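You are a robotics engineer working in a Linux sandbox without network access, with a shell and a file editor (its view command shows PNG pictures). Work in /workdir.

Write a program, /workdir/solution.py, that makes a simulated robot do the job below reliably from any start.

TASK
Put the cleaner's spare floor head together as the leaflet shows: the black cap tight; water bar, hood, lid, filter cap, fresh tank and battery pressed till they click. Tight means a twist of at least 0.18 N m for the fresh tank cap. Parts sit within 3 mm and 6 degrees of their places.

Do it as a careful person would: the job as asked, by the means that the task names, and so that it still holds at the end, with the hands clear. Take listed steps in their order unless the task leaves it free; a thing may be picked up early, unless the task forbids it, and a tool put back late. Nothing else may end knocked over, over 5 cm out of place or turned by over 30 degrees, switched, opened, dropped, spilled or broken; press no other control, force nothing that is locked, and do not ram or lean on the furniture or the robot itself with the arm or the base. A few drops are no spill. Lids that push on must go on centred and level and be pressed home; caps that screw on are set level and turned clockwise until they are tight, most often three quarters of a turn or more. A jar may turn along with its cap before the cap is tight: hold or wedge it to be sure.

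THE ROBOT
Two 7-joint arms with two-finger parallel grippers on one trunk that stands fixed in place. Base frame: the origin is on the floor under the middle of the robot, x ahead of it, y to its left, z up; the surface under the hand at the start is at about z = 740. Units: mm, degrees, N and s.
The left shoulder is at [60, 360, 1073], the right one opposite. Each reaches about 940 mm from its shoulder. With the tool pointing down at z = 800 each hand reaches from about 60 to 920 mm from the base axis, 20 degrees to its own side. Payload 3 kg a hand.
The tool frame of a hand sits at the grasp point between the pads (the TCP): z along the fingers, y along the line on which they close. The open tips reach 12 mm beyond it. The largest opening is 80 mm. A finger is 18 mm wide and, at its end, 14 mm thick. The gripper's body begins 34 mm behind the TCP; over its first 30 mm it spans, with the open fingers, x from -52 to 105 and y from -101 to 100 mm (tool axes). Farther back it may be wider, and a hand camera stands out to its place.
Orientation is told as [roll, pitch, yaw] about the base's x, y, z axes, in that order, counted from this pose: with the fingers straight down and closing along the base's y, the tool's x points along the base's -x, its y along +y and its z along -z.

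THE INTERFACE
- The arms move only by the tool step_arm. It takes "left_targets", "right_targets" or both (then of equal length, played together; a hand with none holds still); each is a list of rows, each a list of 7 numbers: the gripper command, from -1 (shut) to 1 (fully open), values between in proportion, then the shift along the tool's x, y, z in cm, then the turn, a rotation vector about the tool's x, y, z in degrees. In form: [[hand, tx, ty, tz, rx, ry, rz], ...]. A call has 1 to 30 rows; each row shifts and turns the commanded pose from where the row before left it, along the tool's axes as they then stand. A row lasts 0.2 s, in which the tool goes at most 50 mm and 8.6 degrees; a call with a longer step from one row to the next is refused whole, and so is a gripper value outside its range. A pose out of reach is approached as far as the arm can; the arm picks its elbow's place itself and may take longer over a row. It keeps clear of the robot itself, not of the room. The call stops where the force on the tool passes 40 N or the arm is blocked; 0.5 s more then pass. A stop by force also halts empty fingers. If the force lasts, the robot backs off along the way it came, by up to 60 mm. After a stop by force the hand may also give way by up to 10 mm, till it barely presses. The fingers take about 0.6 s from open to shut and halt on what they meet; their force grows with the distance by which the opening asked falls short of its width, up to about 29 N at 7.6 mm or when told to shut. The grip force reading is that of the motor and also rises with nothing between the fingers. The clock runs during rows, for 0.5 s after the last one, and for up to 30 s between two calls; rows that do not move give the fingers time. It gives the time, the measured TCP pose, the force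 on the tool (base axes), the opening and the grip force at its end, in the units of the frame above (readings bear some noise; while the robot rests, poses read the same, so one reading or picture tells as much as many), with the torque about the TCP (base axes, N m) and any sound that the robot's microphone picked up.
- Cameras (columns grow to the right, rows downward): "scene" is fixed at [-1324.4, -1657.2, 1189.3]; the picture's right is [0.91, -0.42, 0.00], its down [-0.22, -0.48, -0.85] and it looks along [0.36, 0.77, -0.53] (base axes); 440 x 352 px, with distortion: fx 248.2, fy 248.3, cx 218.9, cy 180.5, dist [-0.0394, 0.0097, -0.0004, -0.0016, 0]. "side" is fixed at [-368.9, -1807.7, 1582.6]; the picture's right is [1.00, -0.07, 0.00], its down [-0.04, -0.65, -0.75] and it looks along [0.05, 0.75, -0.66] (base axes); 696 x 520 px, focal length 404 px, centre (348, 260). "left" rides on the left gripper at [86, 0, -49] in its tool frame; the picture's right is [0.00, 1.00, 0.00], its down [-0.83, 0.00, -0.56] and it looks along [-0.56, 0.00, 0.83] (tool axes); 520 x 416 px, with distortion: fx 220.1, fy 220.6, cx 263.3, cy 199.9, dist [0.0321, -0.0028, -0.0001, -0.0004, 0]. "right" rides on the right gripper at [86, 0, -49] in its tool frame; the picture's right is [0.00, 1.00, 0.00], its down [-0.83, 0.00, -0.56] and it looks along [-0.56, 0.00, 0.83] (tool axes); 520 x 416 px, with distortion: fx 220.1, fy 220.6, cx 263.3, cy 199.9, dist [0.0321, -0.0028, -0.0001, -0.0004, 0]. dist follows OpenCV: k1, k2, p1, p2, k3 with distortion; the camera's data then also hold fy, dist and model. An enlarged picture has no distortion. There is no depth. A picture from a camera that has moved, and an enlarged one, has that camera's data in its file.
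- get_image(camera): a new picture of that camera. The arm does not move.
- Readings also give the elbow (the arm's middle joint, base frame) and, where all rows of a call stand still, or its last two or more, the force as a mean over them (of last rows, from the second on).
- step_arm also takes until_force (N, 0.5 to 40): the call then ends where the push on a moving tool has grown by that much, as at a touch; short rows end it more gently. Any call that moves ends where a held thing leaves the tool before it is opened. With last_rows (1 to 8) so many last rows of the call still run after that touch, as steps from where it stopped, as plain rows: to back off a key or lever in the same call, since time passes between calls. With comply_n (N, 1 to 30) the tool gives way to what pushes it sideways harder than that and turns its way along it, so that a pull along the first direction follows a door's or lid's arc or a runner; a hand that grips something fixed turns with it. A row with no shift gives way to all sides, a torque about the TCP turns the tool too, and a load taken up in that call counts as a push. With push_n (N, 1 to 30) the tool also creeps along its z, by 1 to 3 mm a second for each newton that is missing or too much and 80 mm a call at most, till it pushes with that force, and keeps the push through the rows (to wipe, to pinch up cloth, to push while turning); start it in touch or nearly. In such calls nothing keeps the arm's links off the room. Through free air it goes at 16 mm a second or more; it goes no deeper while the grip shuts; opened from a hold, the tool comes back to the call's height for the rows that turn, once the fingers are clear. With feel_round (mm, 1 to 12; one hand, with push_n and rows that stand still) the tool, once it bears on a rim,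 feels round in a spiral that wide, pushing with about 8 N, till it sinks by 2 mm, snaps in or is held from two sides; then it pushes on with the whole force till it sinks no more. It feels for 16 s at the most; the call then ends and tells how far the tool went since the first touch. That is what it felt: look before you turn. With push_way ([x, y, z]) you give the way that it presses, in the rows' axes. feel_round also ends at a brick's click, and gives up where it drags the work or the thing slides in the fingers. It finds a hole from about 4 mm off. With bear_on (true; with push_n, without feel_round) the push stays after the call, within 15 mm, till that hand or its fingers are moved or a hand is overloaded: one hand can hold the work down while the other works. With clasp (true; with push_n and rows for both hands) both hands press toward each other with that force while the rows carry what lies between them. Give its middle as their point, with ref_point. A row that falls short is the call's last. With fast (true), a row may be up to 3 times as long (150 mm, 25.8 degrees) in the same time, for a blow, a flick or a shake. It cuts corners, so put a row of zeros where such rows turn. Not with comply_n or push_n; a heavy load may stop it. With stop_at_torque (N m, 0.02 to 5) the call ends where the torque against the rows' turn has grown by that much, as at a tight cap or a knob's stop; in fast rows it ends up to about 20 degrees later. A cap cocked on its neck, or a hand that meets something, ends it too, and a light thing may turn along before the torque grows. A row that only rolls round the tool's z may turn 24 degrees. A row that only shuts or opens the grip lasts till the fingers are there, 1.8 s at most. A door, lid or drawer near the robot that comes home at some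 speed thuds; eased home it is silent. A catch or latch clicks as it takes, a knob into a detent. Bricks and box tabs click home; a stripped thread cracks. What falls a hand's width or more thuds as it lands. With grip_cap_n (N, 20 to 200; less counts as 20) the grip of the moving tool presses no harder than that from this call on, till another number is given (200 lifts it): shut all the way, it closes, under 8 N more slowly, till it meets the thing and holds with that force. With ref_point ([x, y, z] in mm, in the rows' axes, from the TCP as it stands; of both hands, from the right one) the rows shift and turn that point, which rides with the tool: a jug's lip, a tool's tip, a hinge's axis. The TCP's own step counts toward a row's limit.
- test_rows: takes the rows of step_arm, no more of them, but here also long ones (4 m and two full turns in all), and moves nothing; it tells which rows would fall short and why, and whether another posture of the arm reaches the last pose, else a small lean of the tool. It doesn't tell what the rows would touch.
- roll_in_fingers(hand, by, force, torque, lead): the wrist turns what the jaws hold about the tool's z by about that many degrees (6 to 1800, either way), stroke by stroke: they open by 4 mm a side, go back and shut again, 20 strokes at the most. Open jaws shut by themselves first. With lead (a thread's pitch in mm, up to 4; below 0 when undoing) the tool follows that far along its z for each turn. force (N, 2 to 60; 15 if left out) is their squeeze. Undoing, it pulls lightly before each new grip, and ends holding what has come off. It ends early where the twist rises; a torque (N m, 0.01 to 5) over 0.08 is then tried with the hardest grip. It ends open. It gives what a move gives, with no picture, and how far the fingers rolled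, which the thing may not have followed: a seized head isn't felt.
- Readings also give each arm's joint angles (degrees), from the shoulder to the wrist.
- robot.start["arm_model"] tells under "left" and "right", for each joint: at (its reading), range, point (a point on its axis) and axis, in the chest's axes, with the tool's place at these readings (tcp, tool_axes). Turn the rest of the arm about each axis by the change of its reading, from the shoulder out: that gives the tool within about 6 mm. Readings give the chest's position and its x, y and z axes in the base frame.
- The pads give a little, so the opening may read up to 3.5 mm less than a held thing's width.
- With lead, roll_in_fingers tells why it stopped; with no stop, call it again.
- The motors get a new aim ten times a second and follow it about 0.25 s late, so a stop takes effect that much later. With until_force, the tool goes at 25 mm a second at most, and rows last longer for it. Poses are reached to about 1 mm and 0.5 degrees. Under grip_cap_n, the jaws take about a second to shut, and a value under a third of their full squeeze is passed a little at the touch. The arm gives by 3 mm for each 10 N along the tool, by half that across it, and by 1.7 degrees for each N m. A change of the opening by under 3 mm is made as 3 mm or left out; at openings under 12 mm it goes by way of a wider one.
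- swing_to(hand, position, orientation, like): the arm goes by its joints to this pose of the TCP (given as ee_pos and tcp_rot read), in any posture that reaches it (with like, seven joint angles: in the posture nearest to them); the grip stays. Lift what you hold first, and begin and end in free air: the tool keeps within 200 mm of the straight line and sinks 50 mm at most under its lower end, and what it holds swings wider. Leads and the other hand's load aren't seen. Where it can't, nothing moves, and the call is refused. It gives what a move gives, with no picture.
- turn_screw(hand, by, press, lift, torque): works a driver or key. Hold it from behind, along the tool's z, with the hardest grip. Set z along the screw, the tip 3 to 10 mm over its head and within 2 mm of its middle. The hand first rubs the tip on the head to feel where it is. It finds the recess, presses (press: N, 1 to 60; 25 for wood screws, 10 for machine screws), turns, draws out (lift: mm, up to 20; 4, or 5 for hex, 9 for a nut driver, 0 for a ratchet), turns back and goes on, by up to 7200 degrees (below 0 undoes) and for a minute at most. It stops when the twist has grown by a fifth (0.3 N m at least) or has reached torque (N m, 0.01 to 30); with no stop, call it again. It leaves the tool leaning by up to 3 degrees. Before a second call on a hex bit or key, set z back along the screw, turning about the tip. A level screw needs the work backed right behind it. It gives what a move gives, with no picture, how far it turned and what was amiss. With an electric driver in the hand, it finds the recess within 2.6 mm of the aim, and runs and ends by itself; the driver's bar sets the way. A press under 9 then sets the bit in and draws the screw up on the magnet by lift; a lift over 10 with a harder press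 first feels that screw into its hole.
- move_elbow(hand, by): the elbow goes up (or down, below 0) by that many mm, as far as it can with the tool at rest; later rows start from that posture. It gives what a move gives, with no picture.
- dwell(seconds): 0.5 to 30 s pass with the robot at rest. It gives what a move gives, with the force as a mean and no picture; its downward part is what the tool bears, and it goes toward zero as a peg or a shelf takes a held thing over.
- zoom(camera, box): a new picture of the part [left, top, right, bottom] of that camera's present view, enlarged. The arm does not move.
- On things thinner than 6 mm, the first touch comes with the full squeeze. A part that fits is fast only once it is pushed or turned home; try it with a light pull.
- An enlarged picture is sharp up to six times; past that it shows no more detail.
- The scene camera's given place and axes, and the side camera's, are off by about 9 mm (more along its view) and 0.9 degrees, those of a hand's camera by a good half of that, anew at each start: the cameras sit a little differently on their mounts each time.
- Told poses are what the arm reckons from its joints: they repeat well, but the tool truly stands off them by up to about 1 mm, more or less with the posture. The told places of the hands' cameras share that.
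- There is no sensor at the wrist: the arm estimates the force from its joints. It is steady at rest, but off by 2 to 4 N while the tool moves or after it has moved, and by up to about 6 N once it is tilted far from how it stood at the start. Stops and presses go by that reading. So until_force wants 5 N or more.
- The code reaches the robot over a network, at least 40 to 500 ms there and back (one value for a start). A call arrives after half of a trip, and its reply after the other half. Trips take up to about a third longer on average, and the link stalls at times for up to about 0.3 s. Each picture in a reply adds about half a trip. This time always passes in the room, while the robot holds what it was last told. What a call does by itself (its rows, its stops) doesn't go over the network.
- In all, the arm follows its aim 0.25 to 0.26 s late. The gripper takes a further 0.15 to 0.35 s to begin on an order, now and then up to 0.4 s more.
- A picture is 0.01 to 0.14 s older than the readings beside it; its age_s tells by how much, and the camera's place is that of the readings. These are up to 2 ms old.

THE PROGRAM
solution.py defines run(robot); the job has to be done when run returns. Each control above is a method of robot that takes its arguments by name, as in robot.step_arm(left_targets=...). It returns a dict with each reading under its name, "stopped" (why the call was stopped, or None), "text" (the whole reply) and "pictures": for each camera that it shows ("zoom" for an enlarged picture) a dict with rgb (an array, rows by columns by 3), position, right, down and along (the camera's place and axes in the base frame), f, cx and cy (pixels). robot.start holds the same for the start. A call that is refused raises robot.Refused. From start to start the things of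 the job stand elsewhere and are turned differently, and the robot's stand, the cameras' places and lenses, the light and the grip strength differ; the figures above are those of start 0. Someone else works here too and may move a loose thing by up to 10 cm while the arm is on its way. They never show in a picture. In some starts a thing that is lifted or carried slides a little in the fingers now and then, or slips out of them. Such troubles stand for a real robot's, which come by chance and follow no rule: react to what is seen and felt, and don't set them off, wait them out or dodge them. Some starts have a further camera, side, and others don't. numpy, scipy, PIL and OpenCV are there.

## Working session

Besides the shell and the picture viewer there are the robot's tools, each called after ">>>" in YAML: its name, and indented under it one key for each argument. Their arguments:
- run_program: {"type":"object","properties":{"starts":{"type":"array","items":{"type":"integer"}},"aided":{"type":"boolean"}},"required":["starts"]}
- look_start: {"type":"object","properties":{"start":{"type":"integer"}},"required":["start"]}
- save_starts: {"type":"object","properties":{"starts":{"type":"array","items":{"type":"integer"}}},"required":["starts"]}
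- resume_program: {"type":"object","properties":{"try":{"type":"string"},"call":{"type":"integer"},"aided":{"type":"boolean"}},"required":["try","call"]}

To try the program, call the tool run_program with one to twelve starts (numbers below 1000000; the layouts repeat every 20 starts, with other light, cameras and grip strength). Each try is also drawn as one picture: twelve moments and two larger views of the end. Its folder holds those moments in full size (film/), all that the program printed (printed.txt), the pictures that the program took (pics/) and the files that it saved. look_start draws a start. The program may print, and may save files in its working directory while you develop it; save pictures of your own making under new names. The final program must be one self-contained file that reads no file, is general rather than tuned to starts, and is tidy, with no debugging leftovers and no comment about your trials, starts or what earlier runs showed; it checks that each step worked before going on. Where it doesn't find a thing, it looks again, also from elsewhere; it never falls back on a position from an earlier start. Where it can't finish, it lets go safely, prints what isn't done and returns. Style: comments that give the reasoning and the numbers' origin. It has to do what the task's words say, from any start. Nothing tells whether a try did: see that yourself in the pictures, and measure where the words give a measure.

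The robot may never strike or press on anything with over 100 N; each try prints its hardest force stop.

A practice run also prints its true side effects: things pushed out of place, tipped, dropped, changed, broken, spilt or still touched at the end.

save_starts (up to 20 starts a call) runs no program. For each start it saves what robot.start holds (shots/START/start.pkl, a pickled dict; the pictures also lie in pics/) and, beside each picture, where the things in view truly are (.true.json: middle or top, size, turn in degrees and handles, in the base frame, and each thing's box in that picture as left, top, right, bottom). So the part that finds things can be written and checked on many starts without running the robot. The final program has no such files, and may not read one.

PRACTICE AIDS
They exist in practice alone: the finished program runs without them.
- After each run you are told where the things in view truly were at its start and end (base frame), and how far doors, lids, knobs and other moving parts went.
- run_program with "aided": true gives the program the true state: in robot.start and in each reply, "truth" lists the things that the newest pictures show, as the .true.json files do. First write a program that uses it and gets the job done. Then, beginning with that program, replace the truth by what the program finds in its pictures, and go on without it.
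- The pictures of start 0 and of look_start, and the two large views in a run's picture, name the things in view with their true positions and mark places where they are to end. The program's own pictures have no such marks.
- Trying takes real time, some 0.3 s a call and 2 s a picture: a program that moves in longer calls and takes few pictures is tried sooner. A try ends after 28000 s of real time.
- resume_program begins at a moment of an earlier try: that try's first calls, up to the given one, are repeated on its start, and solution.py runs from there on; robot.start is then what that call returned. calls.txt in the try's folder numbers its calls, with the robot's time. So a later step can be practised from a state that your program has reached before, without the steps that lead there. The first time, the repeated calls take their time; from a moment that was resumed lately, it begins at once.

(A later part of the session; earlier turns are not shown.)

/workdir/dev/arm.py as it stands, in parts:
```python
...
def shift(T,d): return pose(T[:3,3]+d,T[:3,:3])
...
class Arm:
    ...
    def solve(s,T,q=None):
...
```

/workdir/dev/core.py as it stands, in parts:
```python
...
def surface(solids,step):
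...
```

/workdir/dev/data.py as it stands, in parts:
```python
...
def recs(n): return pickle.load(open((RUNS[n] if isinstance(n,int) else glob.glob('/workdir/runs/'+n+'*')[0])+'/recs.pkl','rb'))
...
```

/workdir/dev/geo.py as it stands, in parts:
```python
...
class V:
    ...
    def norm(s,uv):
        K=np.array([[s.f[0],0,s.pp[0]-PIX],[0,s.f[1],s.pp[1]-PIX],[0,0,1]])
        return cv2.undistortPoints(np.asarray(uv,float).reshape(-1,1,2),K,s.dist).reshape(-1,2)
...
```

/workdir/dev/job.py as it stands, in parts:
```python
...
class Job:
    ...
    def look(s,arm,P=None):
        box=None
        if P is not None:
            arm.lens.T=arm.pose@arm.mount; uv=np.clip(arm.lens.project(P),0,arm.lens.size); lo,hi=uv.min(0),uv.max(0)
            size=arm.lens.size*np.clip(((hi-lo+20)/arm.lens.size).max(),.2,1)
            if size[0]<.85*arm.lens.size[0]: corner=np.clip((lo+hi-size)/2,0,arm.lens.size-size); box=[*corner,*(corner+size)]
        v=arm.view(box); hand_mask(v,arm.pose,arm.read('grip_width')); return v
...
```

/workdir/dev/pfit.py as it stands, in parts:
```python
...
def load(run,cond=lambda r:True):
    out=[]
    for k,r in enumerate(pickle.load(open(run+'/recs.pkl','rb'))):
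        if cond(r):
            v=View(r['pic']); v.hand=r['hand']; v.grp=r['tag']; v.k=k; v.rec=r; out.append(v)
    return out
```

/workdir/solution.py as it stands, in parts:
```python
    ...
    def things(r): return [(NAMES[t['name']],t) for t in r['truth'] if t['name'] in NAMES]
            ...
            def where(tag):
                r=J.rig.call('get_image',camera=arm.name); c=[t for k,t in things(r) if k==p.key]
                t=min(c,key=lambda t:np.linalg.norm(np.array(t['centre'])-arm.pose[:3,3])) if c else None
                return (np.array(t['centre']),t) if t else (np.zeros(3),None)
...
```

>>> run_program:
  starts: [200,201,202,203,204,205,206,207,208,209]
  aided: true

```text
start 200: the program ran to its end; ended at 179 s after 95 calls; force stops 0; side effects: none; picture: runs/018_start200/film.png
truly, at the start (base frame, mm): floor head chassis middle [528.0, 106.0, 778.0], turned -97.0 degrees; rear wheel middle [673.0, 427.0, 766.0], turned -90.0 degrees; short roller middle [431.0, 359.0, 767.0], turned -90.0 degrees; lint comb middle [569.0, 359.0, 758.0], turned -90.0 degrees; rear wheel middle [750.0, 373.0, 762.0], turned 140.0 degrees; short roller middle [508.0, 359.0, 767.0], turned -90.0 degrees; lint comb middle [611.0, 359.0, 758.0], turned -90.0 degrees; small dirty-water tank middle [782.0, -180.0, 779.0], turned -5.0 degrees; dirt basket middle [652.0, -303.0, 777.0], turned -90.0 degrees; red float middle [470.0, -183.0, 756.0], turned -90.0 degrees; foam filter middle [470.0, -117.0, 755.0], turned -90.0 degrees; inlet sieve middle [460.0, -247.0, 755.0], turned -90.0 degrees; water bar middle [414.0, -215.0, 757.0], turned -90.0 degrees; roller hood middle [552.0, 500.0, 763.0], turned 0.0 degrees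; dirty tank lid middle [524.0, -303.0, 757.0], turned -90.0 degrees; filter cap middle [542.0, -119.0, 757.0], turned -90.0 degrees
truly, at the end (base frame, mm): floor head chassis middle [528.0, 106.0, 778.0], turned -97.0 degrees; rear wheel middle [675.0, 427.0, 766.0], turned -90.0 degrees; short roller middle [432.0, 358.0, 767.0], turned -90.0 degrees; lint comb middle [569.0, 359.0, 758.0], turned -90.0 degrees; rear wheel middle [750.0, 373.0, 762.0], turned 140.0 degrees; short roller middle [509.0, 358.0, 767.0], turned -90.0 degrees; lint comb middle [611.0, 359.0, 758.0], turned -90.0 degrees; small dirty-water tank middle [781.0, -271.0, 779.0], turned -4.0 degrees; dirt basket middle [652.0, -303.0, 777.0], turned -90.0 degrees; red float middle [470.0, -183.0, 756.0], turned -90.0 degrees; foam filter middle [470.0, -117.0, 755.0], turned -90.0 degrees; inlet sieve middle [460.0, -247.0, 755.0], turned -90.0 degrees; water bar middle [414.0, -215.0, 757.0], turned -90.0 degrees; roller hood middle [553.0, 500.0, 763.0], turned 0.0 degrees; dirty tank lid middle [524.0, -303.0, 757.0], turned -90.0 degrees; filter cap middle [542.0, -119.0, 757.0], turned -90.0 degrees

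start 201: the program ran to its end; ended at 164 s after 84 calls; force stops 0; side effects: none; picture: runs/018_start201/film.png
truly, at the start (base frame, mm): floor head chassis middle [518.0, 59.0, 778.0], turned 2.0 degrees; rear wheel middle [692.0, 323.0, 762.0], turned 9.0 degrees; short roller middle [381.0, 309.0, 767.0], turned -90.0 degrees; lint comb middle [519.0, 309.0, 758.0], turned -90.0 degrees; rear wheel middle [623.0, 323.0, 766.0], turned -90.0 degrees; short roller middle [458.0, 309.0, 767.0], turned -90.0 degrees; lint comb middle [561.0, 309.0, 758.0], turned -90.0 degrees; small dirty-water tank middle [578.0, -185.0, 783.0], turned -91.0 degrees; dirt basket middle [602.0, -353.0, 777.0], turned -90.0 degrees; red float middle [420.0, -233.0, 756.0], turned -90.0 degrees; foam filter middle [420.0, -167.0, 755.0], turned -90.0 degrees; inlet sieve middle [410.0, -297.0, 755.0], turned -90.0 degrees; water bar middle [340.0, -214.0, 755.0], turned 92.0 degrees; roller hood middle [502.0, 450.0, 763.0], turned 0.0 degrees; dirty tank lid middle [474.0, -353.0, 757.0], turned -90.0 degrees; filter cap middle [492.0, -169.0, 757.0], turned -90.0 degrees
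truly, at the end (base frame, mm): floor head chassis middle [518.0, 59.0, 778.0], turned 2.0 degrees; rear wheel middle [692.0, 323.0, 762.0], turned 9.0 degrees; short roller middle [381.0, 309.0, 767.0], turned -90.0 degrees; lint comb middle [520.0, 309.0, 758.0], turned -90.0 degrees; rear wheel middle [623.0, 323.0, 766.0], turned -90.0 degrees; short roller middle [458.0, 309.0, 767.0], turned -90.0 degrees; lint comb middle [561.0, 309.0, 758.0], turned -90.0 degrees; small dirty-water tank middle [578.0, -186.0, 783.0], turned -91.0 degrees; dirt basket middle [601.0, -353.0, 777.0], turned -90.0 degrees; foam filter middle [420.0, -167.0, 755.0], turned -90.0 degrees; water bar middle [340.0, -214.0, 755.0], turned 92.0 degrees; roller hood middle [502.0, 449.0, 763.0], turned 0.0 degrees; dirty tank lid middle [477.0, -354.0, 757.0], turned -89.0 degrees; filter cap middle [492.0, -169.0, 757.0], turned -90.0 degrees; small fresh-water tank middle [600.0, -265.0, 788.0], turned -90.0 degrees; fresh tank cap middle [642.0, 259.0, 757.0], turned 100.0 degrees

start 202: the program ran to its end; ended at 221 s after 104 calls; force stops 0; side effects: none; picture: runs/018_start202/film.png
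truly, at the start (base frame, mm): floor head chassis middle [476.0, 153.0, 778.0], turned 99.0 degrees; rear wheel middle [756.0, 428.0, 762.0], turned 109.0 degrees; short roller middle [379.0, 409.0, 767.0], turned -90.0 degrees; lint comb middle [519.0, 409.0, 758.0], turned -90.0 degrees; rear wheel middle [699.0, 469.0, 762.0], turned -34.0 degrees; short roller middle [456.0, 409.0, 767.0], turned -90.0 degrees; lint comb middle [561.0, 409.0, 758.0], turned -90.0 degrees; small dirty-water tank middle [607.0, -85.0, 783.0], turned -88.0 degrees; dirt basket middle [616.0, -262.0, 777.0], turned -88.0 degrees; red float middle [416.0, -156.0, 756.0], turned 87.0 degrees; foam filter middle [427.0, -84.0, 755.0], turned -88.0 degrees; inlet sieve middle [422.0, -214.0, 755.0], turned -88.0 degrees; water bar middle [354.0, -197.0, 755.0], turned -95.0 degrees; roller hood middle [502.0, 550.0, 763.0], turned 0.0 degrees; dirty tank lid middle [488.0, -268.0, 757.0], turned -88.0 degrees; filter cap middle [499.0, -83.0, 757.0], turned -88.0 degrees
truly, at the end (base frame, mm): floor head chassis middle [476.0, 153.0, 778.0], turned 99.0 degrees; rear wheel middle [756.0, 428.0, 762.0], turned 109.0 degrees; short roller middle [379.0, 409.0, 767.0], turned -90.0 degrees; lint comb middle [519.0, 408.0, 758.0], turned -90.0 degrees; rear wheel middle [699.0, 469.0, 762.0], turned -34.0 degrees; short roller middle [456.0, 408.0, 767.0], turned -90.0 degrees; lint comb middle [561.0, 409.0, 758.0], turned -90.0 degrees; small dirty-water tank middle [607.0, -85.0, 783.0], turned -88.0 degrees; dirt basket middle [617.0, -260.0, 777.0], turned -87.0 degrees; red float middle [417.0, -153.0, 756.0], turned 87.0 degrees; foam filter middle [427.0, -81.0, 755.0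], turned -88.0 degrees; inlet sieve middle [422.0, -212.0, 755.0], turned -88.0 degrees; water bar middle [351.0, -194.0, 755.0], turned -95.0 degrees; roller hood middle [502.0, 550.0, 763.0], turned 0.0 degrees; dirty tank lid middle [487.0, -265.0, 757.0], turned -87.0 degrees; filter cap middle [499.0, -80.0, 757.0], turned -88.0 degrees

start 203: the program ran to its end; ended at 182 s after 98 calls; force stops 0; side effects: none; picture: runs/018_start203/film.png
truly, at the start (base frame, mm): floor head chassis middle [500.0, 145.0, 778.0], turned 98.0 degrees; rear wheel middle [623.0, 477.0, 766.0], turned -90.0 degrees; short roller middle [381.0, 409.0, 767.0], turned -90.0 degrees; lint comb middle [519.0, 409.0, 758.0], turned -90.0 degrees; rear wheel middle [696.0, 453.0, 762.0], turned -163.0 degrees; short roller middle [458.0, 409.0, 767.0], turned -90.0 degrees; lint comb middle [561.0, 409.0, 758.0], turned -90.0 degrees; small dirty-water tank middle [614.0, -85.0, 783.0], turned -89.0 degrees; dirt basket middle [620.0, -263.0, 777.0], turned -89.0 degrees; red float middle [436.0, -147.0, 756.0], turned -89.0 degrees; foam filter middle [434.0, -81.0, 755.0], turned -89.0 degrees; inlet sieve middle [427.0, -211.0, 755.0], turned -89.0 degrees; water bar middle [380.0, -180.0, 757.0], turned -89.0 degrees; roller hood middle [502.0, 550.0, 763.0], turned 0.0 degrees; dirty tank lid middle [492.0, -266.0, 757.0], turned -89.0 degrees; filter cap middle [506.0, -81.0, 757.0], turned -89.0 degrees
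truly, at the end (base frame, mm): floor head chassis middle [500.0, 145.0, 778.0], turned 98.0 degrees; rear wheel middle [623.0, 477.0, 766.0], turned -90.0 degrees; short roller middle [381.0, 409.0, 767.0], turned -90.0 degrees; lint comb middle [518.0, 409.0, 758.0], turned -90.0 degrees; rear wheel middle [696.0, 453.0, 762.0], turned -163.0 degrees; short roller middle [458.0, 409.0, 767.0], turned -90.0 degrees; lint comb middle [560.0, 410.0, 758.0], turned -90.0 degrees; small dirty-water tank middle [614.0, -86.0, 783.0], turned -89.0 degrees; dirt basket middle [619.0, -261.0, 777.0], turned -89.0 degrees; red float middle [436.0, -145.0, 756.0], turned -89.0 degrees; foam filter middle [434.0, -78.0, 755.0], turned -89.0 degrees; inlet sieve middle [427.0, -209.0, 755.0], turned -89.0 degrees; water bar middle [380.0, -179.0, 757.0], turned -89.0 degrees; roller hood middle [502.0, 549.0, 763.0], turned 0.0 degrees; dirty tank lid middle [492.0, -264.0, 757.0], turned -89.0 degrees; filter cap middle [506.0, -80.0, 757.0], turned -89.0 degrees

start 204: the program ran to its end; ended at 178 s after 95 calls; force stops 0; side effects: none; picture: runs/018_start204/film.png
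truly, at the start (base frame, mm): floor head chassis middle [461.0, 94.0, 778.0], turned -93.0 degrees; rear wheel middle [623.0, 427.0, 766.0], turned -90.0 degrees; short roller middle [381.0, 359.0, 767.0], turned -90.0 degrees; lint comb middle [519.0, 359.0, 758.0], turned -90.0 degrees; rear wheel middle [686.0, 429.0, 762.0], turned -49.0 degrees; short roller middle [458.0, 359.0, 767.0], turned -90.0 degrees; lint comb middle [561.0, 359.0, 758.0], turned -90.0 degrees; small dirty-water tank middle [581.0, -185.0, 783.0], turned 148.0 degrees; dirt basket middle [602.0, -303.0, 777.0], turned -90.0 degrees; red float middle [420.0, -183.0, 756.0], turned -90.0 degrees; foam filter middle [420.0, -117.0, 755.0], turned -90.0 degrees; inlet sieve middle [410.0, -247.0, 755.0], turned -90.0 degrees; water bar middle [364.0, -215.0, 757.0], turned -90.0 degrees; roller hood middle [502.0, 500.0, 763.0], turned 0.0 degrees; dirty tank lid middle [474.0, -303.0, 757.0], turned -90.0 degrees; filter cap middle [492.0, -119.0, 757.0], turned -90.0 degrees
truly, at the end (base frame, mm): floor head chassis middle [461.0, 94.0, 778.0], turned -93.0 degrees; rear wheel middle [623.0, 427.0, 766.0], turned -90.0 degrees; short roller middle [381.0, 359.0, 767.0], turned -90.0 degrees; lint comb middle [519.0, 359.0, 758.0], turned -90.0 degrees; rear wheel middle [686.0, 429.0, 762.0], turned -49.0 degrees; short roller middle [458.0, 359.0, 767.0], turned -90.0 degrees; lint comb middle [561.0, 359.0, 758.0], turned -90.0 degrees; small dirty-water tank middle [580.0, -184.0, 783.0], turned 148.0 degrees; dirt basket middle [601.0, -304.0, 777.0], turned -90.0 degrees; red float middle [420.0, -183.0, 756.0], turned -90.0 degrees; foam filter middle [420.0, -117.0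, 755.0], turned -90.0 degrees; inlet sieve middle [410.0, -247.0, 755.0], turned -90.0 degrees; water bar middle [364.0, -215.0, 757.0], turned -90.0 degrees; roller hood middle [502.0, 500.0, 763.0], turned 0.0 degrees; dirty tank lid middle [476.0, -303.0, 757.0], turned -90.0 degrees; filter cap middle [491.0, -119.0, 757.0], turned -89.0 degrees

start 205: the program ran to its end; ended at 171 s after 88 calls; force stops 0; side effects: none; picture: runs/018_start205/film.png
truly, at the start (base frame, mm): floor head chassis middle [515.0, 99.0, 778.0], turned -95.0 degrees; rear wheel middle [744.0, 478.0, 762.0], turned 114.0 degrees; short roller middle [431.0, 359.0, 767.0], turned -90.0 degrees; lint comb middle [554.0, 372.0, 758.0], turned 89.0 degrees; rear wheel middle [673.0, 373.0, 766.0], turned -90.0 degrees; short roller middle [508.0, 359.0, 767.0], turned -90.0 degrees; lint comb middle [611.0, 359.0, 758.0], turned -90.0 degrees; small dirty-water tank middle [671.0, -132.0, 783.0], turned -91.0 degrees; dirt basket middle [670.0, -310.0, 777.0], turned -91.0 degrees; red float middle [490.0, -187.0, 756.0], turned -91.0 degrees; foam filter middle [491.0, -121.0, 755.0], turned -91.0 degrees; inlet sieve middle [479.0, -251.0, 755.0], turned -91.0 degrees; water bar middle [434.0, -218.0, 757.0], turned -91.0 degrees; roller hood middle [552.0, 500.0, 763.0], turned 0.0 degrees; dirty tank lid middle [542.0, -308.0, 757.0], turned -91.0 degrees; filter cap middle [563.0, -124.0, 757.0], turned -91.0 degrees
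truly, at the end (base frame, mm): floor head chassis middle [515.0, 99.0, 778.0], turned -95.0 degrees; rear wheel middle [744.0, 478.0, 762.0], turned 114.0 degrees; short roller middle [431.0, 359.0, 767.0], turned -90.0 degrees; lint comb middle [554.0, 372.0, 758.0], turned 89.0 degrees; rear wheel middle [673.0, 373.0, 766.0], turned -90.0 degrees; short roller middle [508.0, 359.0, 767.0], turned -90.0 degrees; lint comb middle [611.0, 359.0, 758.0], turned -90.0 degrees; small dirty-water tank middle [671.0, -131.0, 783.0], turned -91.0 degrees; dirt basket middle [669.0, -310.0, 777.0], turned -91.0 degrees; red float middle [509.0, -163.0, 756.0], turned -92.0 degrees; foam filter middle [491.0, -121.0, 755.0], turned -91.0 degrees; inlet sieve middle [479.0, -251.0, 755.0], turned -91.0 degrees; water bar middle [434.0, -218.0, 757.0], turned -91.0 degrees; roller hood middle [550.0, 500.0, 763.0], turned 0.0 degrees; dirty tank lid middle [541.0, -308.0, 757.0], turned -91.0 degrees; filter cap middle [563.0, -124.0, 757.0], turned -91.0 degrees

start 206: the program ran to its end; ended at 192 s after 96 calls; force stops 0; side effects: none; picture: runs/018_start206/film.png
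truly, at the start (base frame, mm): floor head chassis middle [459.0, 94.0, 778.0], turned -86.0 degrees; rear wheel middle [546.0, 395.0, 766.0], turned -5.0 degrees; short roller middle [331.0, 359.0, 767.0], turned -90.0 degrees; lint comb middle [469.0, 359.0, 758.0], turned -90.0 degrees; rear wheel middle [650.0, 450.0, 762.0], turned -150.0 degrees; short roller middle [408.0, 359.0, 767.0], turned -90.0 degrees; lint comb middle [511.0, 359.0, 758.0], turned -90.0 degrees; small dirty-water tank middle [548.0, -123.0, 783.0], turned -88.0 degrees; dirt basket middle [557.0, -301.0, 777.0], turned -88.0 degrees; red float middle [370.0, -188.0, 756.0], turned -88.0 degrees; foam filter middle [368.0, -122.0, 755.0], turned -88.0 degrees; inlet sieve middle [363.0, -253.0, 755.0], turned -88.0 degrees; water bar middle [292.0, -247.0, 755.0], turned -75.0 degrees; roller hood middle [452.0, 500.0, 763.0], turned 0.0 degrees; dirty tank lid middle [429.0, -306.0, 757.0], turned -88.0 degrees; filter cap middle [440.0, -122.0, 757.0], turned -88.0 degrees
truly, at the end (base frame, mm): floor head chassis middle [459.0, 94.0, 778.0], turned -86.0 degrees; rear wheel middle [546.0, 395.0, 766.0], turned -5.0 degrees; short roller middle [331.0, 359.0, 767.0], turned -90.0 degrees; lint comb middle [469.0, 359.0, 758.0], turned -90.0 degrees; rear wheel middle [650.0, 450.0, 762.0], turned -150.0 degrees; short roller middle [406.0, 359.0, 767.0], turned -90.0 degrees; lint comb middle [511.0, 359.0, 758.0], turned -90.0 degrees; small dirty-water tank middle [549.0, -123.0, 783.0], turned -88.0 degrees; dirt basket middle [558.0, -302.0, 777.0], turned -90.0 degrees; red float middle [370.0, -188.0, 756.0], turned -88.0 degrees; foam filter middle [368.0, -122.0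, 755.0], turned -88.0 degrees; inlet sieve middle [363.0, -253.0, 755.0], turned -88.0 degrees; water bar middle [292.0, -247.0, 755.0], turned -76.0 degrees; roller hood middle [453.0, 499.0, 763.0], turned 0.0 degrees; dirty tank lid middle [429.0, -306.0, 757.0], turned -88.0 degrees; filter cap middle [439.0, -122.0, 757.0], turned -88.0 degrees

start 207: the program ran to its end; ended at 188 s after 101 calls; force stops 0; side effects: none; picture: runs/018_start207/film.png
truly, at the start (base frame, mm): floor head chassis middle [429.0, 133.0, 778.0], turned -4.0 degrees; rear wheel middle [434.0, 596.0, 766.0], turned 0.0 degrees; short roller middle [502.0, 354.0, 767.0], turned 0.0 degrees; lint comb middle [502.0, 492.0, 758.0], turned 0.0 degrees; rear wheel middle [488.0, 596.0, 766.0], turned 0.0 degrees; short roller middle [502.0, 431.0, 767.0], turned 0.0 degrees; lint comb middle [645.0, 509.0, 754.0], turned -129.0 degrees; small dirty-water tank middle [577.0, -88.0, 783.0], turned -91.0 degrees; dirt basket middle [578.0, -266.0, 777.0], turned -91.0 degrees; red float middle [397.0, -144.0, 756.0], turned -91.0 degrees; foam filter middle [397.0, -78.0, 755.0], turned -91.0 degrees; inlet sieve middle [386.0, -208.0, 755.0], turned -91.0 degrees; water bar middle [340.0, -176.0, 757.0], turned -91.0 degrees; roller hood middle [361.0, 475.0, 763.0], turned 90.0 degrees; dirty tank lid middle [450.0, -265.0, 757.0], turned -91.0 degrees; filter cap middle [469.0, -81.0, 757.0], turned -91.0 degrees
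truly, at the end (base frame, mm): floor head chassis middle [429.0, 133.0, 778.0], turned -4.0 degrees; rear wheel middle [434.0, 596.0, 766.0], turned 0.0 degrees; short roller middle [503.0, 354.0, 767.0], turned 0.0 degrees; lint comb middle [501.0, 492.0, 758.0], turned 0.0 degrees; rear wheel middle [488.0, 596.0, 766.0], turned 0.0 degrees; short roller middle [502.0, 431.0, 767.0], turned 0.0 degrees; lint comb middle [646.0, 508.0, 754.0], turned -129.0 degrees; small dirty-water tank middle [577.0, -88.0, 783.0], turned -91.0 degrees; dirt basket middle [578.0, -267.0, 777.0], turned -91.0 degrees; red float middle [396.0, -144.0, 756.0], turned -90.0 degrees; foam filter middle [397.0, -78.0, 755.0], turned -91.0 degrees; inlet sieve middle [386.0, -208.0, 755.0], turned -91.0 degrees; water bar middle [340.0, -176.0, 757.0], turned -91.0 degrees; roller hood middle [361.0, 475.0, 763.0], turned 90.0 degrees; dirty tank lid middle [450.0, -265.0, 757.0], turned -90.0 degrees; filter cap middle [470.0, -81.0, 757.0], turned -90.0 degrees

start 208: the program ran to its end; ended at 169 s after 93 calls; force stops 0; side effects: none; picture: runs/018_start208/film.png
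truly, at the start (base frame, mm): floor head chassis middle [413.0, 44.0, 778.0], turned 6.0 degrees; rear wheel middle [573.0, 377.0, 766.0], turned -90.0 degrees; short roller middle [331.0, 309.0, 767.0], turned -90.0 degrees; lint comb middle [469.0, 309.0, 758.0], turned -90.0 degrees; rear wheel middle [573.0, 323.0, 766.0], turned -90.0 degrees; short roller middle [408.0, 309.0, 767.0], turned -90.0 degrees; lint comb middle [511.0, 309.0, 758.0], turned -90.0 degrees; small dirty-water tank middle [685.0, -239.0, 779.0], turned -112.0 degrees; dirt basket middle [546.0, -359.0, 777.0], turned -91.0 degrees; water bar middle [310.0, -266.0, 757.0], turned -91.0 degrees; roller hood middle [452.0, 450.0, 763.0], turned 0.0 degrees; dirty tank lid middle [418.0, -356.0, 757.0], turned -91.0 degrees; filter cap middle [441.0, -173.0, 757.0], turned -91.0 degrees; small fresh-water tank middle [546.0, -271.0, 788.0], turned -91.0 degrees; fresh tank cap middle [615.0, 185.0, 754.0], turned -42.0 degrees; battery pack middle [441.0, -261.0, 768.0], turned -91.0 degrees
truly, at the end (base frame, mm): floor head chassis middle [413.0, 44.0, 778.0], turned 6.0 degrees; rear wheel middle [573.0, 377.0, 766.0], turned -90.0 degrees; short roller middle [331.0, 309.0, 767.0], turned -90.0 degrees; lint comb middle [468.0, 308.0, 758.0], turned -90.0 degrees; rear wheel middle [573.0, 323.0, 766.0], turned -90.0 degrees; short roller middle [408.0, 308.0, 767.0], turned -90.0 degrees; lint comb middle [510.0, 309.0, 758.0], turned -90.0 degrees; small dirty-water tank middle [684.0, -237.0, 779.0], turned -112.0 degrees; dirt basket middle [547.0, -358.0, 777.0], turned -91.0 degrees; water bar middle [310.0, -266.0, 757.0], turned -91.0 degrees; roller hood middle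 [451.0, 449.0, 763.0], turned 1.0 degrees; dirty tank lid middle [414.0, -357.0, 757.0], turned -91.0 degrees; filter cap middle [441.0, -173.0, 757.0], turned -92.0 degrees; small fresh-water tank middle [546.0, -271.0, 788.0], turned -91.0 degrees; fresh tank cap middle [615.0, 185.0, 754.0], turned -42.0 degrees; battery pack middle [441.0, -261.0, 768.0], turned -91.0 degrees

start 209: the program ran to its end; ended at 181 s after 96 calls; force stops 0; side effects: none; picture: runs/018_start209/film.png
truly, at the start (base frame, mm): floor head chassis middle [428.0, 135.0, 778.0], turned -91.0 degrees; rear wheel middle [544.0, 439.0, 766.0], turned 5.0 degrees; short roller middle [331.0, 409.0, 767.0], turned -90.0 degrees; lint comb middle [469.0, 409.0, 758.0], turned -90.0 degrees; rear wheel middle [643.0, 393.0, 762.0], turned 164.0 degrees; short roller middle [408.0, 409.0, 767.0], turned -90.0 degrees; lint comb middle [511.0, 409.0, 758.0], turned -90.0 degrees; small dirty-water tank middle [542.0, -74.0, 783.0], turned -89.0 degrees; dirt basket middle [547.0, -252.0, 777.0], turned -89.0 degrees; red float middle [363.0, -135.0, 756.0], turned -89.0 degrees; foam filter middle [362.0, -69.0, 755.0], turned -89.0 degrees; inlet sieve middle [354.0, -200.0, 755.0], turned -89.0 degrees; water bar middle [308.0, -168.0, 757.0], turned -89.0 degrees; roller hood middle [452.0, 550.0, 763.0], turned 0.0 degrees; dirty tank lid middle [419.0, -254.0, 757.0], turned -89.0 degrees; filter cap middle [434.0, -70.0, 757.0], turned -89.0 degrees
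truly, at the end (base frame, mm): floor head chassis middle [428.0, 135.0, 778.0], turned -91.0 degrees; rear wheel middle [543.0, 435.0, 766.0], turned 9.0 degrees; short roller middle [331.0, 409.0, 767.0], turned -90.0 degrees; lint comb middle [470.0, 409.0, 758.0], turned -90.0 degrees; rear wheel middle [643.0, 393.0, 762.0], turned 164.0 degrees; short roller middle [406.0, 410.0, 767.0], turned -90.0 degrees; lint comb middle [512.0, 410.0, 758.0], turned -90.0 degrees; small dirty-water tank middle [542.0, -74.0, 783.0], turned -89.0 degrees; dirt basket middle [547.0, -251.0, 777.0], turned -88.0 degrees; red float middle [362.0, -136.0, 756.0], turned -89.0 degrees; foam filter middle [362.0, -69.0, 755.0], turned -89.0 degrees; inlet sieve middle [354.0, -200.0, 755.0], turned -89.0 degrees; water bar middle [308.0, -168.0, 757.0], turned -89.0 degrees; roller hood middle [451.0, 549.0, 763.0], turned 0.0 degrees; dirty tank lid middle [440.0, -232.0, 757.0], turned -89.0 degrees; filter cap middle [434.0, -69.0, 757.0], turned -89.0 degrees
```

```bash
cd /workdir; grep -H -A0 '^X' runs/018_*/moves.txt | cut -c1-330
```

```text
runs/018_start200/moves.txt:X slide roller [0.19 1.66 0.2 ] {'name': 'short roller', 'centre': [431.0, 360.0, 809.0], 'size': [124.0, 46.0, 46.0], 'yaw': -90.0, 'tilt': 1, 'foot_top_z': [786.0, 833.0]}
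--
runs/018_start200/moves.txt:X blocked vent
--
runs/018_start200/moves.txt:X blocked float
--
runs/018_start200/moves.txt:X width dirty 0.0
--
runs/018_start200/moves.txt:X  now at {'name': 'small dirty-water tank', 'centre': [781.0, -271.0, 779.0], 'size': [56.0, 96.0, 78.0], 'yaw': -4.0, 'tilt': 0, 'foot_top_z': [740.0, 818.0]} was [ 782. -180.  779.]
--
runs/018_start201/moves.txt:X blocked float
--
runs/018_start202/moves.txt:X slide lid [-3.   -0.71 -0.31] {'name': 'dirty tank lid', 'centre': [489.0, -265.0, 798.0], 'size': [56.0, 96.0, 27.0], 'yaw': -87.0, 'tilt': 0, 'foot_top_z': [784.0, 812.0]}
--
runs/018_start203/moves.txt:X slide lid [-2.67 -0.38 -0.31] {'name': 'dirty tank lid', 'centre': [493.0, -264.0, 799.0], 'size': [56.0, 96.0, 27.0], 'yaw': -89.0, 'tilt': 0, 'foot_top_z': [785.0, 813.0]}
--
runs/018_start203/moves.txt:X blocked float
--
runs/018_start203/moves.txt:X slide hood [ 0.12 -1.96  0.  ] {'name': 'roller hood', 'centre': [503.0, 550.0, 803.0], 'size': [279.0, 81.0, 38.0], 'yaw': 0.0, 'tilt': 0, 'foot_top_z': [783.0, 822.0]}
--
runs/018_start203/moves.txt:X slide basket [-1.93 -0.83  0.59] {'name': 'dirt basket', 'centre': [621.0, -262.0, 818.0], 'size': [49.0, 89.0, 66.0], 'yaw': -89.0, 'tilt': 1, 'foot_top_z': [785.0, 851.0]}
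--
runs/018_start204/moves.txt:X blocked float
--
runs/018_start205/moves.txt:X width float 0.0
--
runs/018_start205/moves.txt:X  now at {'name': 'red float', 'centre': [509.0, -163.0, 756.0], 'size': [32.0, 30.0, 24.0], 'yaw': -92.0, 'tilt': 0, 'foot_top_z': [744.0, 768.0]} was [ 490. -187.  756.]
--
runs/018_start206/moves.txt:X blocked float
--
runs/018_start206/moves.txt:X slide basket [ 0.44 -1.03  2.1 ] {'name': 'dirt basket', 'centre': [558.0, -302.0, 815.0], 'size': [49.0, 89.0, 66.0], 'yaw': -90.0, 'tilt': 0, 'foot_top_z': [782.0, 848.0]}
--
runs/018_start208/moves.txt:X slide comb [-1.02 -0.43  2.8 ] {'name': 'lint comb', 'centre': [512.0, 308.0, 796.0], 'size': [100.0, 8.0, 28.0], 'yaw': -90.0, 'tilt': 0, 'foot_top_z': [782.0, 810.0]}
--
runs/018_start209/moves.txt:X slide comb [ 0.8  -1.65 -0.01] {'name': 'lint comb', 'centre': [469.0, 409.0, 798.0], 'size': [100.0, 8.0, 28.0], 'yaw': -90.0, 'tilt': 2, 'foot_top_z': [784.0, 813.0]}
--
runs/018_start209/moves.txt:X blocked lid
```

```bash
mkdir -p /workdir/src && cd /workdir/src && cat > 1_geometry.py <<'E'
"""Assemble the cleaner's spare floor head.

Every thing of the job has a small solid model. The hand cameras find the things by matching the models'
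edges and colours, and the same models tell where the hand has room. Each part is sighted from close by,
gripped, measured in the fingers together with its seat, lowered until it touches, and then proved: by
its click, by the twist that it bears, or by another look. What goes wrong is looked at and tried again.

Units are mm, degrees and N. A pose is a 4 x 4 matrix, in the base frame unless said otherwise.
"""
import re
from dataclasses import dataclass
from functools import cached_property

import cv2
import numpy as np
from numpy.linalg import inv, norm
from scipy.spatial import cKDTree
from scipy.spatial.transform import Rotation

# ---------------------------------------------------------------------------------------------- geometry

TABLE = 740.0                       # height of the work top, from the task
TRAY = 4.0                          # a tray's floor lies this much higher
UP = np.array([0, 0, 1.0])
LEVEL = np.eye(3)
DOWN = np.diag([-1.0, 1, -1])       # the tool's axes with the fingers straight down
CORNERS = np.array([[i, j, k] for i in (0, 1) for j in (0, 1) for k in (0, 1)])


def turn(axes, degrees):
    return Rotation.from_euler(axes, degrees, degrees=True).as_matrix()


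def spin(vector):
    """Rotation matrix of a rotation vector in degrees."""
    return cv2.Rodrigues(np.radians(np.asarray(vector, float)))[0]


def rotvec(rotation):
    return Rotation.from_matrix(rotation).as_rotvec(degrees=True)


def unit(v):
    return v / np.maximum(norm(v, axis=-1, keepdims=True), 1e-9)


def swing(a, b):
    """The shortest rotation, as a vector, that takes the direction a to b."""
    across = np.cross(a, b)
    return unit(across) * np.degrees(np.arctan2(norm(across), np.dot(a, b)))


def pose(position=(0, 0, 0), rotation=LEVEL):
    matrix = np.eye(4)
    matrix[:3, :3], matrix[:3, 3] = rotation, position
    return matrix


def nudge(step):
    """The pose of a shift (step[:3]) and a rotation vector (step[3:6])."""
    return pose(step[:3], spin(step[3:6]))


def shifted(place, by):
    return pose(place[:3, 3] + by, place[:3, :3])


def lifted(place, height):
    return shifted(place, UP * height)


def apply(place, points):
    return np.asarray(points, float) @ place[:3, :3].T + place[:3, 3]


def distance(a, b):
    return norm(a[:3, 3] - b[:3, 3])


def angle(a, b):
    return norm(rotvec(a[:3, :3].T @ b[:3, :3]))


E
cat > 2_shapes.py <<'E'
# ------------------------------------------------------------------------------------------------ shapes

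class Solid:
    """A skin stretched over a stack of closed rings. Its colours are those of the first end, each band
    and the last end; the colour 'mark' is a print, which gives edges but no surface."""

    def __init__(self, rings, colour, closed=(True, True)):
        self.rings, self.closed = np.array(rings, float), closed
        self.colours = colour if isinstance(colour, list) else [colour] * (len(rings) + 1)

    def at(self, position=(0, 0, 0), rotation=LEVEL):
        rings = self.rings @ rotation.T + position
        return Solid(rings if np.linalg.det(rotation) > 0 else rings[:, ::-1], self.colours, self.closed)

    def normals(self):
        """Outward normals: of the first end, of each band's facets, and of the last end."""
        rings, onward = self.rings, np.roll(self.rings, -1, 1)
        bands = unit(np.cross(onward[:-1] - rings[1:], onward[1:] - rings[:-1]))
        first, last = (unit(np.cross(rings[k], onward[k]).sum(0)) for k in (0, -1))
        return -first, bands, last

    def edges(self):
        """Each edge's two ends, the normals of the two faces that meet in it, and its colour."""
        rings, (first, bands, last) = self.rings, self.normals()
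        # An open end stands on a level surface or lies in one.
        ends = [np.broadcast_to(n if closed else UP, bands[:1].shape) for n, closed in zip((first, last), self.closed)]
        faces = np.concatenate([ends[0], bands, ends[1]])
        pairs = ((rings, rings[:-1]), (np.roll(rings, -1, 1), rings[1:]),
                 (faces[:-1], np.roll(bands, 1, 1)), (faces[1:], bands))
        colours = np.repeat(self.colours[1:] + self.colours[1:-1], rings.shape[1])
        return [np.concatenate(pair).reshape(-1, 3) for pair in pairs] + [colours]

    def patches(self, step):
        """Points about a step apart over each band and closed end, with their normals and colours."""
        rings, onward, (first, bands, last) = self.rings, np.roll(self.rings, -1, 1), self.normals()
        sides = norm(onward - rings, axis=2)
        for k, normals in enumerate(bands):
            counts = (sides[k:k + 2].max(0) / step).astype(int) + 1
            facet = np.repeat(np.arange(len(counts)), counts)
            along = np.concatenate([(np.arange(n) + .5) / n for n in counts])[:, None]
            low, high = (rings[i, facet] * (1 - along) + onward[i, facet] * along for i in (k, k + 1))
            rows = int(norm(rings[k + 1] - rings[k], axis=1).max() / step) + 1
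            points = np.concatenate([low + (high - low) * (i + .5) / rows for i in range(rows)])
            yield points, np.tile(normals[facet], (rows, 1)), np.full(len(points), self.colours[k + 1])
        for k, normal in ((0, first), (-1, last)):
            if self.closed[k]:
                longest = unit((onward[k] - rings[k])[sides[k].argmax()])
                basis = np.array([longest, np.cross(normal, longest)])
                flat = (rings[k] - rings[k, 0]) @ basis.T
                counts = (np.ptp(flat, axis=0) / step).astype(int) + 1
                cell, inside = np.ptp(flat, axis=0) / counts, np.zeros(counts[::-1], np.uint8)
                cv2.fillPoly(inside, [np.round(((flat - flat.min(0)) / cell - .5) * 16).astype(np.int32)], 1, shift=4)
                points = rings[k, 0] + (flat.min(0) + (np.argwhere(inside)[:, ::-1] + .5) * cell) @ basis
                yield points, np.tile(normal, (len(points), 1)), np.full(len(points), self.colours[k])


OPEN = (False, False)


def lathe(profile, colour, closed=(True, True)):
    """A body of revolution about z, from (radius, height) pairs."""
    around = np.arange(32) * np.pi / 16
    return Solid([np.c_[r * np.cos(around), r * np.sin(around), np.full(32, z)] for r, z in profile], colour, closed)


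def block(half_x, half_y, radius, profile, colour, closed=(True, True)):
    """A block with rounded corners, from (inset, height) pairs."""
    rings, around = [], np.linspace(0, np.pi / 2, 6)
    for inset, z in profile:
        r = max(radius - inset, .2)
        corner = np.c_[half_x - inset - r + r * np.cos(around), half_y - inset - r + r * np.sin(around)]
        rings.append(np.c_[np.vstack([corner, corner[::-1] * [-1, 1], -corner, corner[::-1] * [1, -1]]), np.full(24, z)])
    return Solid(rings, colour, closed)


def prism(section, x0, x1, colour):
    return Solid([[(x, y, z) for y, z in section] for x in (x0, x1)], colour)


def box(x0, x1, y0, y1, z0, z1, colour):
    return prism([(y0, z0), (y1, z0), (y1, z1), (y0, z1)], x0, x1, colour)


def axled(half_profile, colours):
    """A body of revolution about x that is alike at both ends."""
    profile = [(r, -x) for r, x in half_profile[::-1]] + half_profile
    return lathe(profile, colours[:0:-1] + colours).at(rotation=np.array([[0, 0, 1.0], [1, 0, 0], [0, 1, 0]]))


def fork(x0, x1, y0, y1, top, y, half, floor):
    """A wall of the chassis with a flared slot for an axle."""
    return prism([(y0, 8), (y1, 8), (y1, top), (y + half + 3, top), (y + half, top - 5), (y + half, floor),
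                  (y - half, floor), (y - half, top - 5), (y - half - 3, top), (y0, top)], x0, x1, 'slate')


def bay(half_x, half_y, radius, top, wall, colour):
    """A flared rim on the chassis' deck."""
    return block(half_x, half_y, radius, [(0, 22), (0, top), (.4 * wall, top), (wall, top - wall), (wall, 22)], colour, OPEN)


def mirrored(*solids):
    return [*solids, *(solid.at(rotation=np.diag([-1.0, 1, 1])) for solid in solids)]


class Model:
    """A thing's solids as points: one each mm along the edges, and one each step over the skin."""

    def __init__(self, solids, step=1.2):
        self.solids, self.step = solids, step
        starts, ends, lefts, rights, colours = map(np.concatenate, zip(*(solid.edges() for solid in solids)))
        lengths = norm(ends - starts, axis=1)
        run = np.cumsum(lengths)
        stations = np.arange(.5, run[-1])
        i = np.searchsorted(run, stations)
        self.tangent = unit(ends - starts)[i]
        self.edge = ends[i] - self.tangent * (run[i] - stations)[:, None]
        self.left, self.right, self.edge_colour = lefts[i], rights[i], colours[i]
        self.sharp = (self.left * self.right).sum(1) < .9       # gentler folds show only as an outline
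        self.printed = self.edge_colour == 'mark'
        self.group = abs(self.tangent).argmax(1) + 3 * self.printed
        patches = [patch for solid in solids if solid.colours[0] != 'mark' for patch in solid.patches(step)]
        self.skin, self.normal, self.colour = map(np.concatenate, zip(*patches))
        self.low, self.high = self.skin.min(0), self.skin.max(0)
        self.middle, self.size = (self.low + self.high) / 2, self.high - self.low
        main = solids[0].colours[-1]
        self.bold = main if main in ('orange', 'red', 'green', 'blue', 'yellow') else None


# Dimensions as measured on the things. A part's origin is the middle of its underside (of a wheel or a
# roller: of its axle), with z up as it is fitted. The chassis' origin lies on the table under its middle;
# its x points to the bay marked DIRTY and its y to the rear.
MODELS = dict(
    chassis=Model([
        block(136, 84, 6, [(0, 8), (0, 21), (1, 22)], 'slate').at((0, 8, 0)),
        box(-4, 4, -122, -75.2, 8, 42, 'slate'),
        *mirrored(
            fork(124.3, 132.1, -130, -58, 52, -102, 5.5, 20), box(132.1, 135.7, -130, -58, 8, 52, 'teal'),
            fork(4, 11.8, -122, -75.2, 42, -102, 5.5, 20),
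            bay(52.8, 6.8, 3, 32, 2, 'slate').at((68, -67, 0)),
            lathe([(8, 22), (8, 34), (5.7, 34), (4.2, 32.5), (4.2, 22)], 'blue', OPEN).at((100, -38, 0)),
            *(solid.at((92, 0, 0)) for solid in mirrored(
                fork(9.1, 17, 91.2, 130, 32, 116, 4.5, 18.5), box(17, 19.9, 91.2, 130, 8, 32, 'slate')))),
        bay(31.7, 51.7, 5.2, 40, 3, 'teal').at((92, 32, 0)),
        bay(29.7, 51.7, 5.2, 40, 3, 'teal').at((-92, 32, 0)),
        bay(25.5, 33.5, 5.1, 36, 3, 'teal').at((0, 14, 0)),
        block(25, 15, 8, [(0, 22), (0, 31.5), (3, 34.5)], 'slate').at((0, 72, 0)),
        lathe([(16, 34.5), (16, 76), (12.9, 76), (11.9, 75), (11.9, 34.5)], 'steel', OPEN).at((0, 72, 0))], 1.5),
    leaflet=Model([box(-212, 212, 0, 1, 0, 300, 'paper').at((0, 0, 3), turn('x', -30)),
                   box(-212, 212, 2, 190, 0, 2, 'paper')], 3),
    wheel=Model([axled([(22, 6.5), (20.5, 8), (15, 8), (15, 8.1), (4, 8.1), (4, 14), (3, 15)],
                       ['tyre'] * 3 + ['hub'] * 2 + ['steel'] * 3)]),
    roller=Model([axled([(23, 50), (21, 52), (21, 53), (5, 53), (5, 62)], ['fleece'] * 2 + ['teal'] * 2 + ['steel'] * 2)]),
    comb=Model([box(-50, 50, -4, 4, 0, 28, 'orange'),
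                *(box(x - 1.1, x + 1.1, -4, 4, 20, 28, 'mark') for x in np.linspace(-45.7, 45.7, 18))]),
    bar=Model([block(115, 7.1, 2.9, [(0, 10.7), (0, 23.2), (.8, 24)], 'blue'),
               *mirrored(lathe([(3.8, 0), (3.8, 10.7)], 'blue').at((100, 0, 0))),
               *(lathe([(1.4, 24), (1.4, 24.1)], 'mark').at((x, 0, 0)) for x in range(-90, 91, 20))]),
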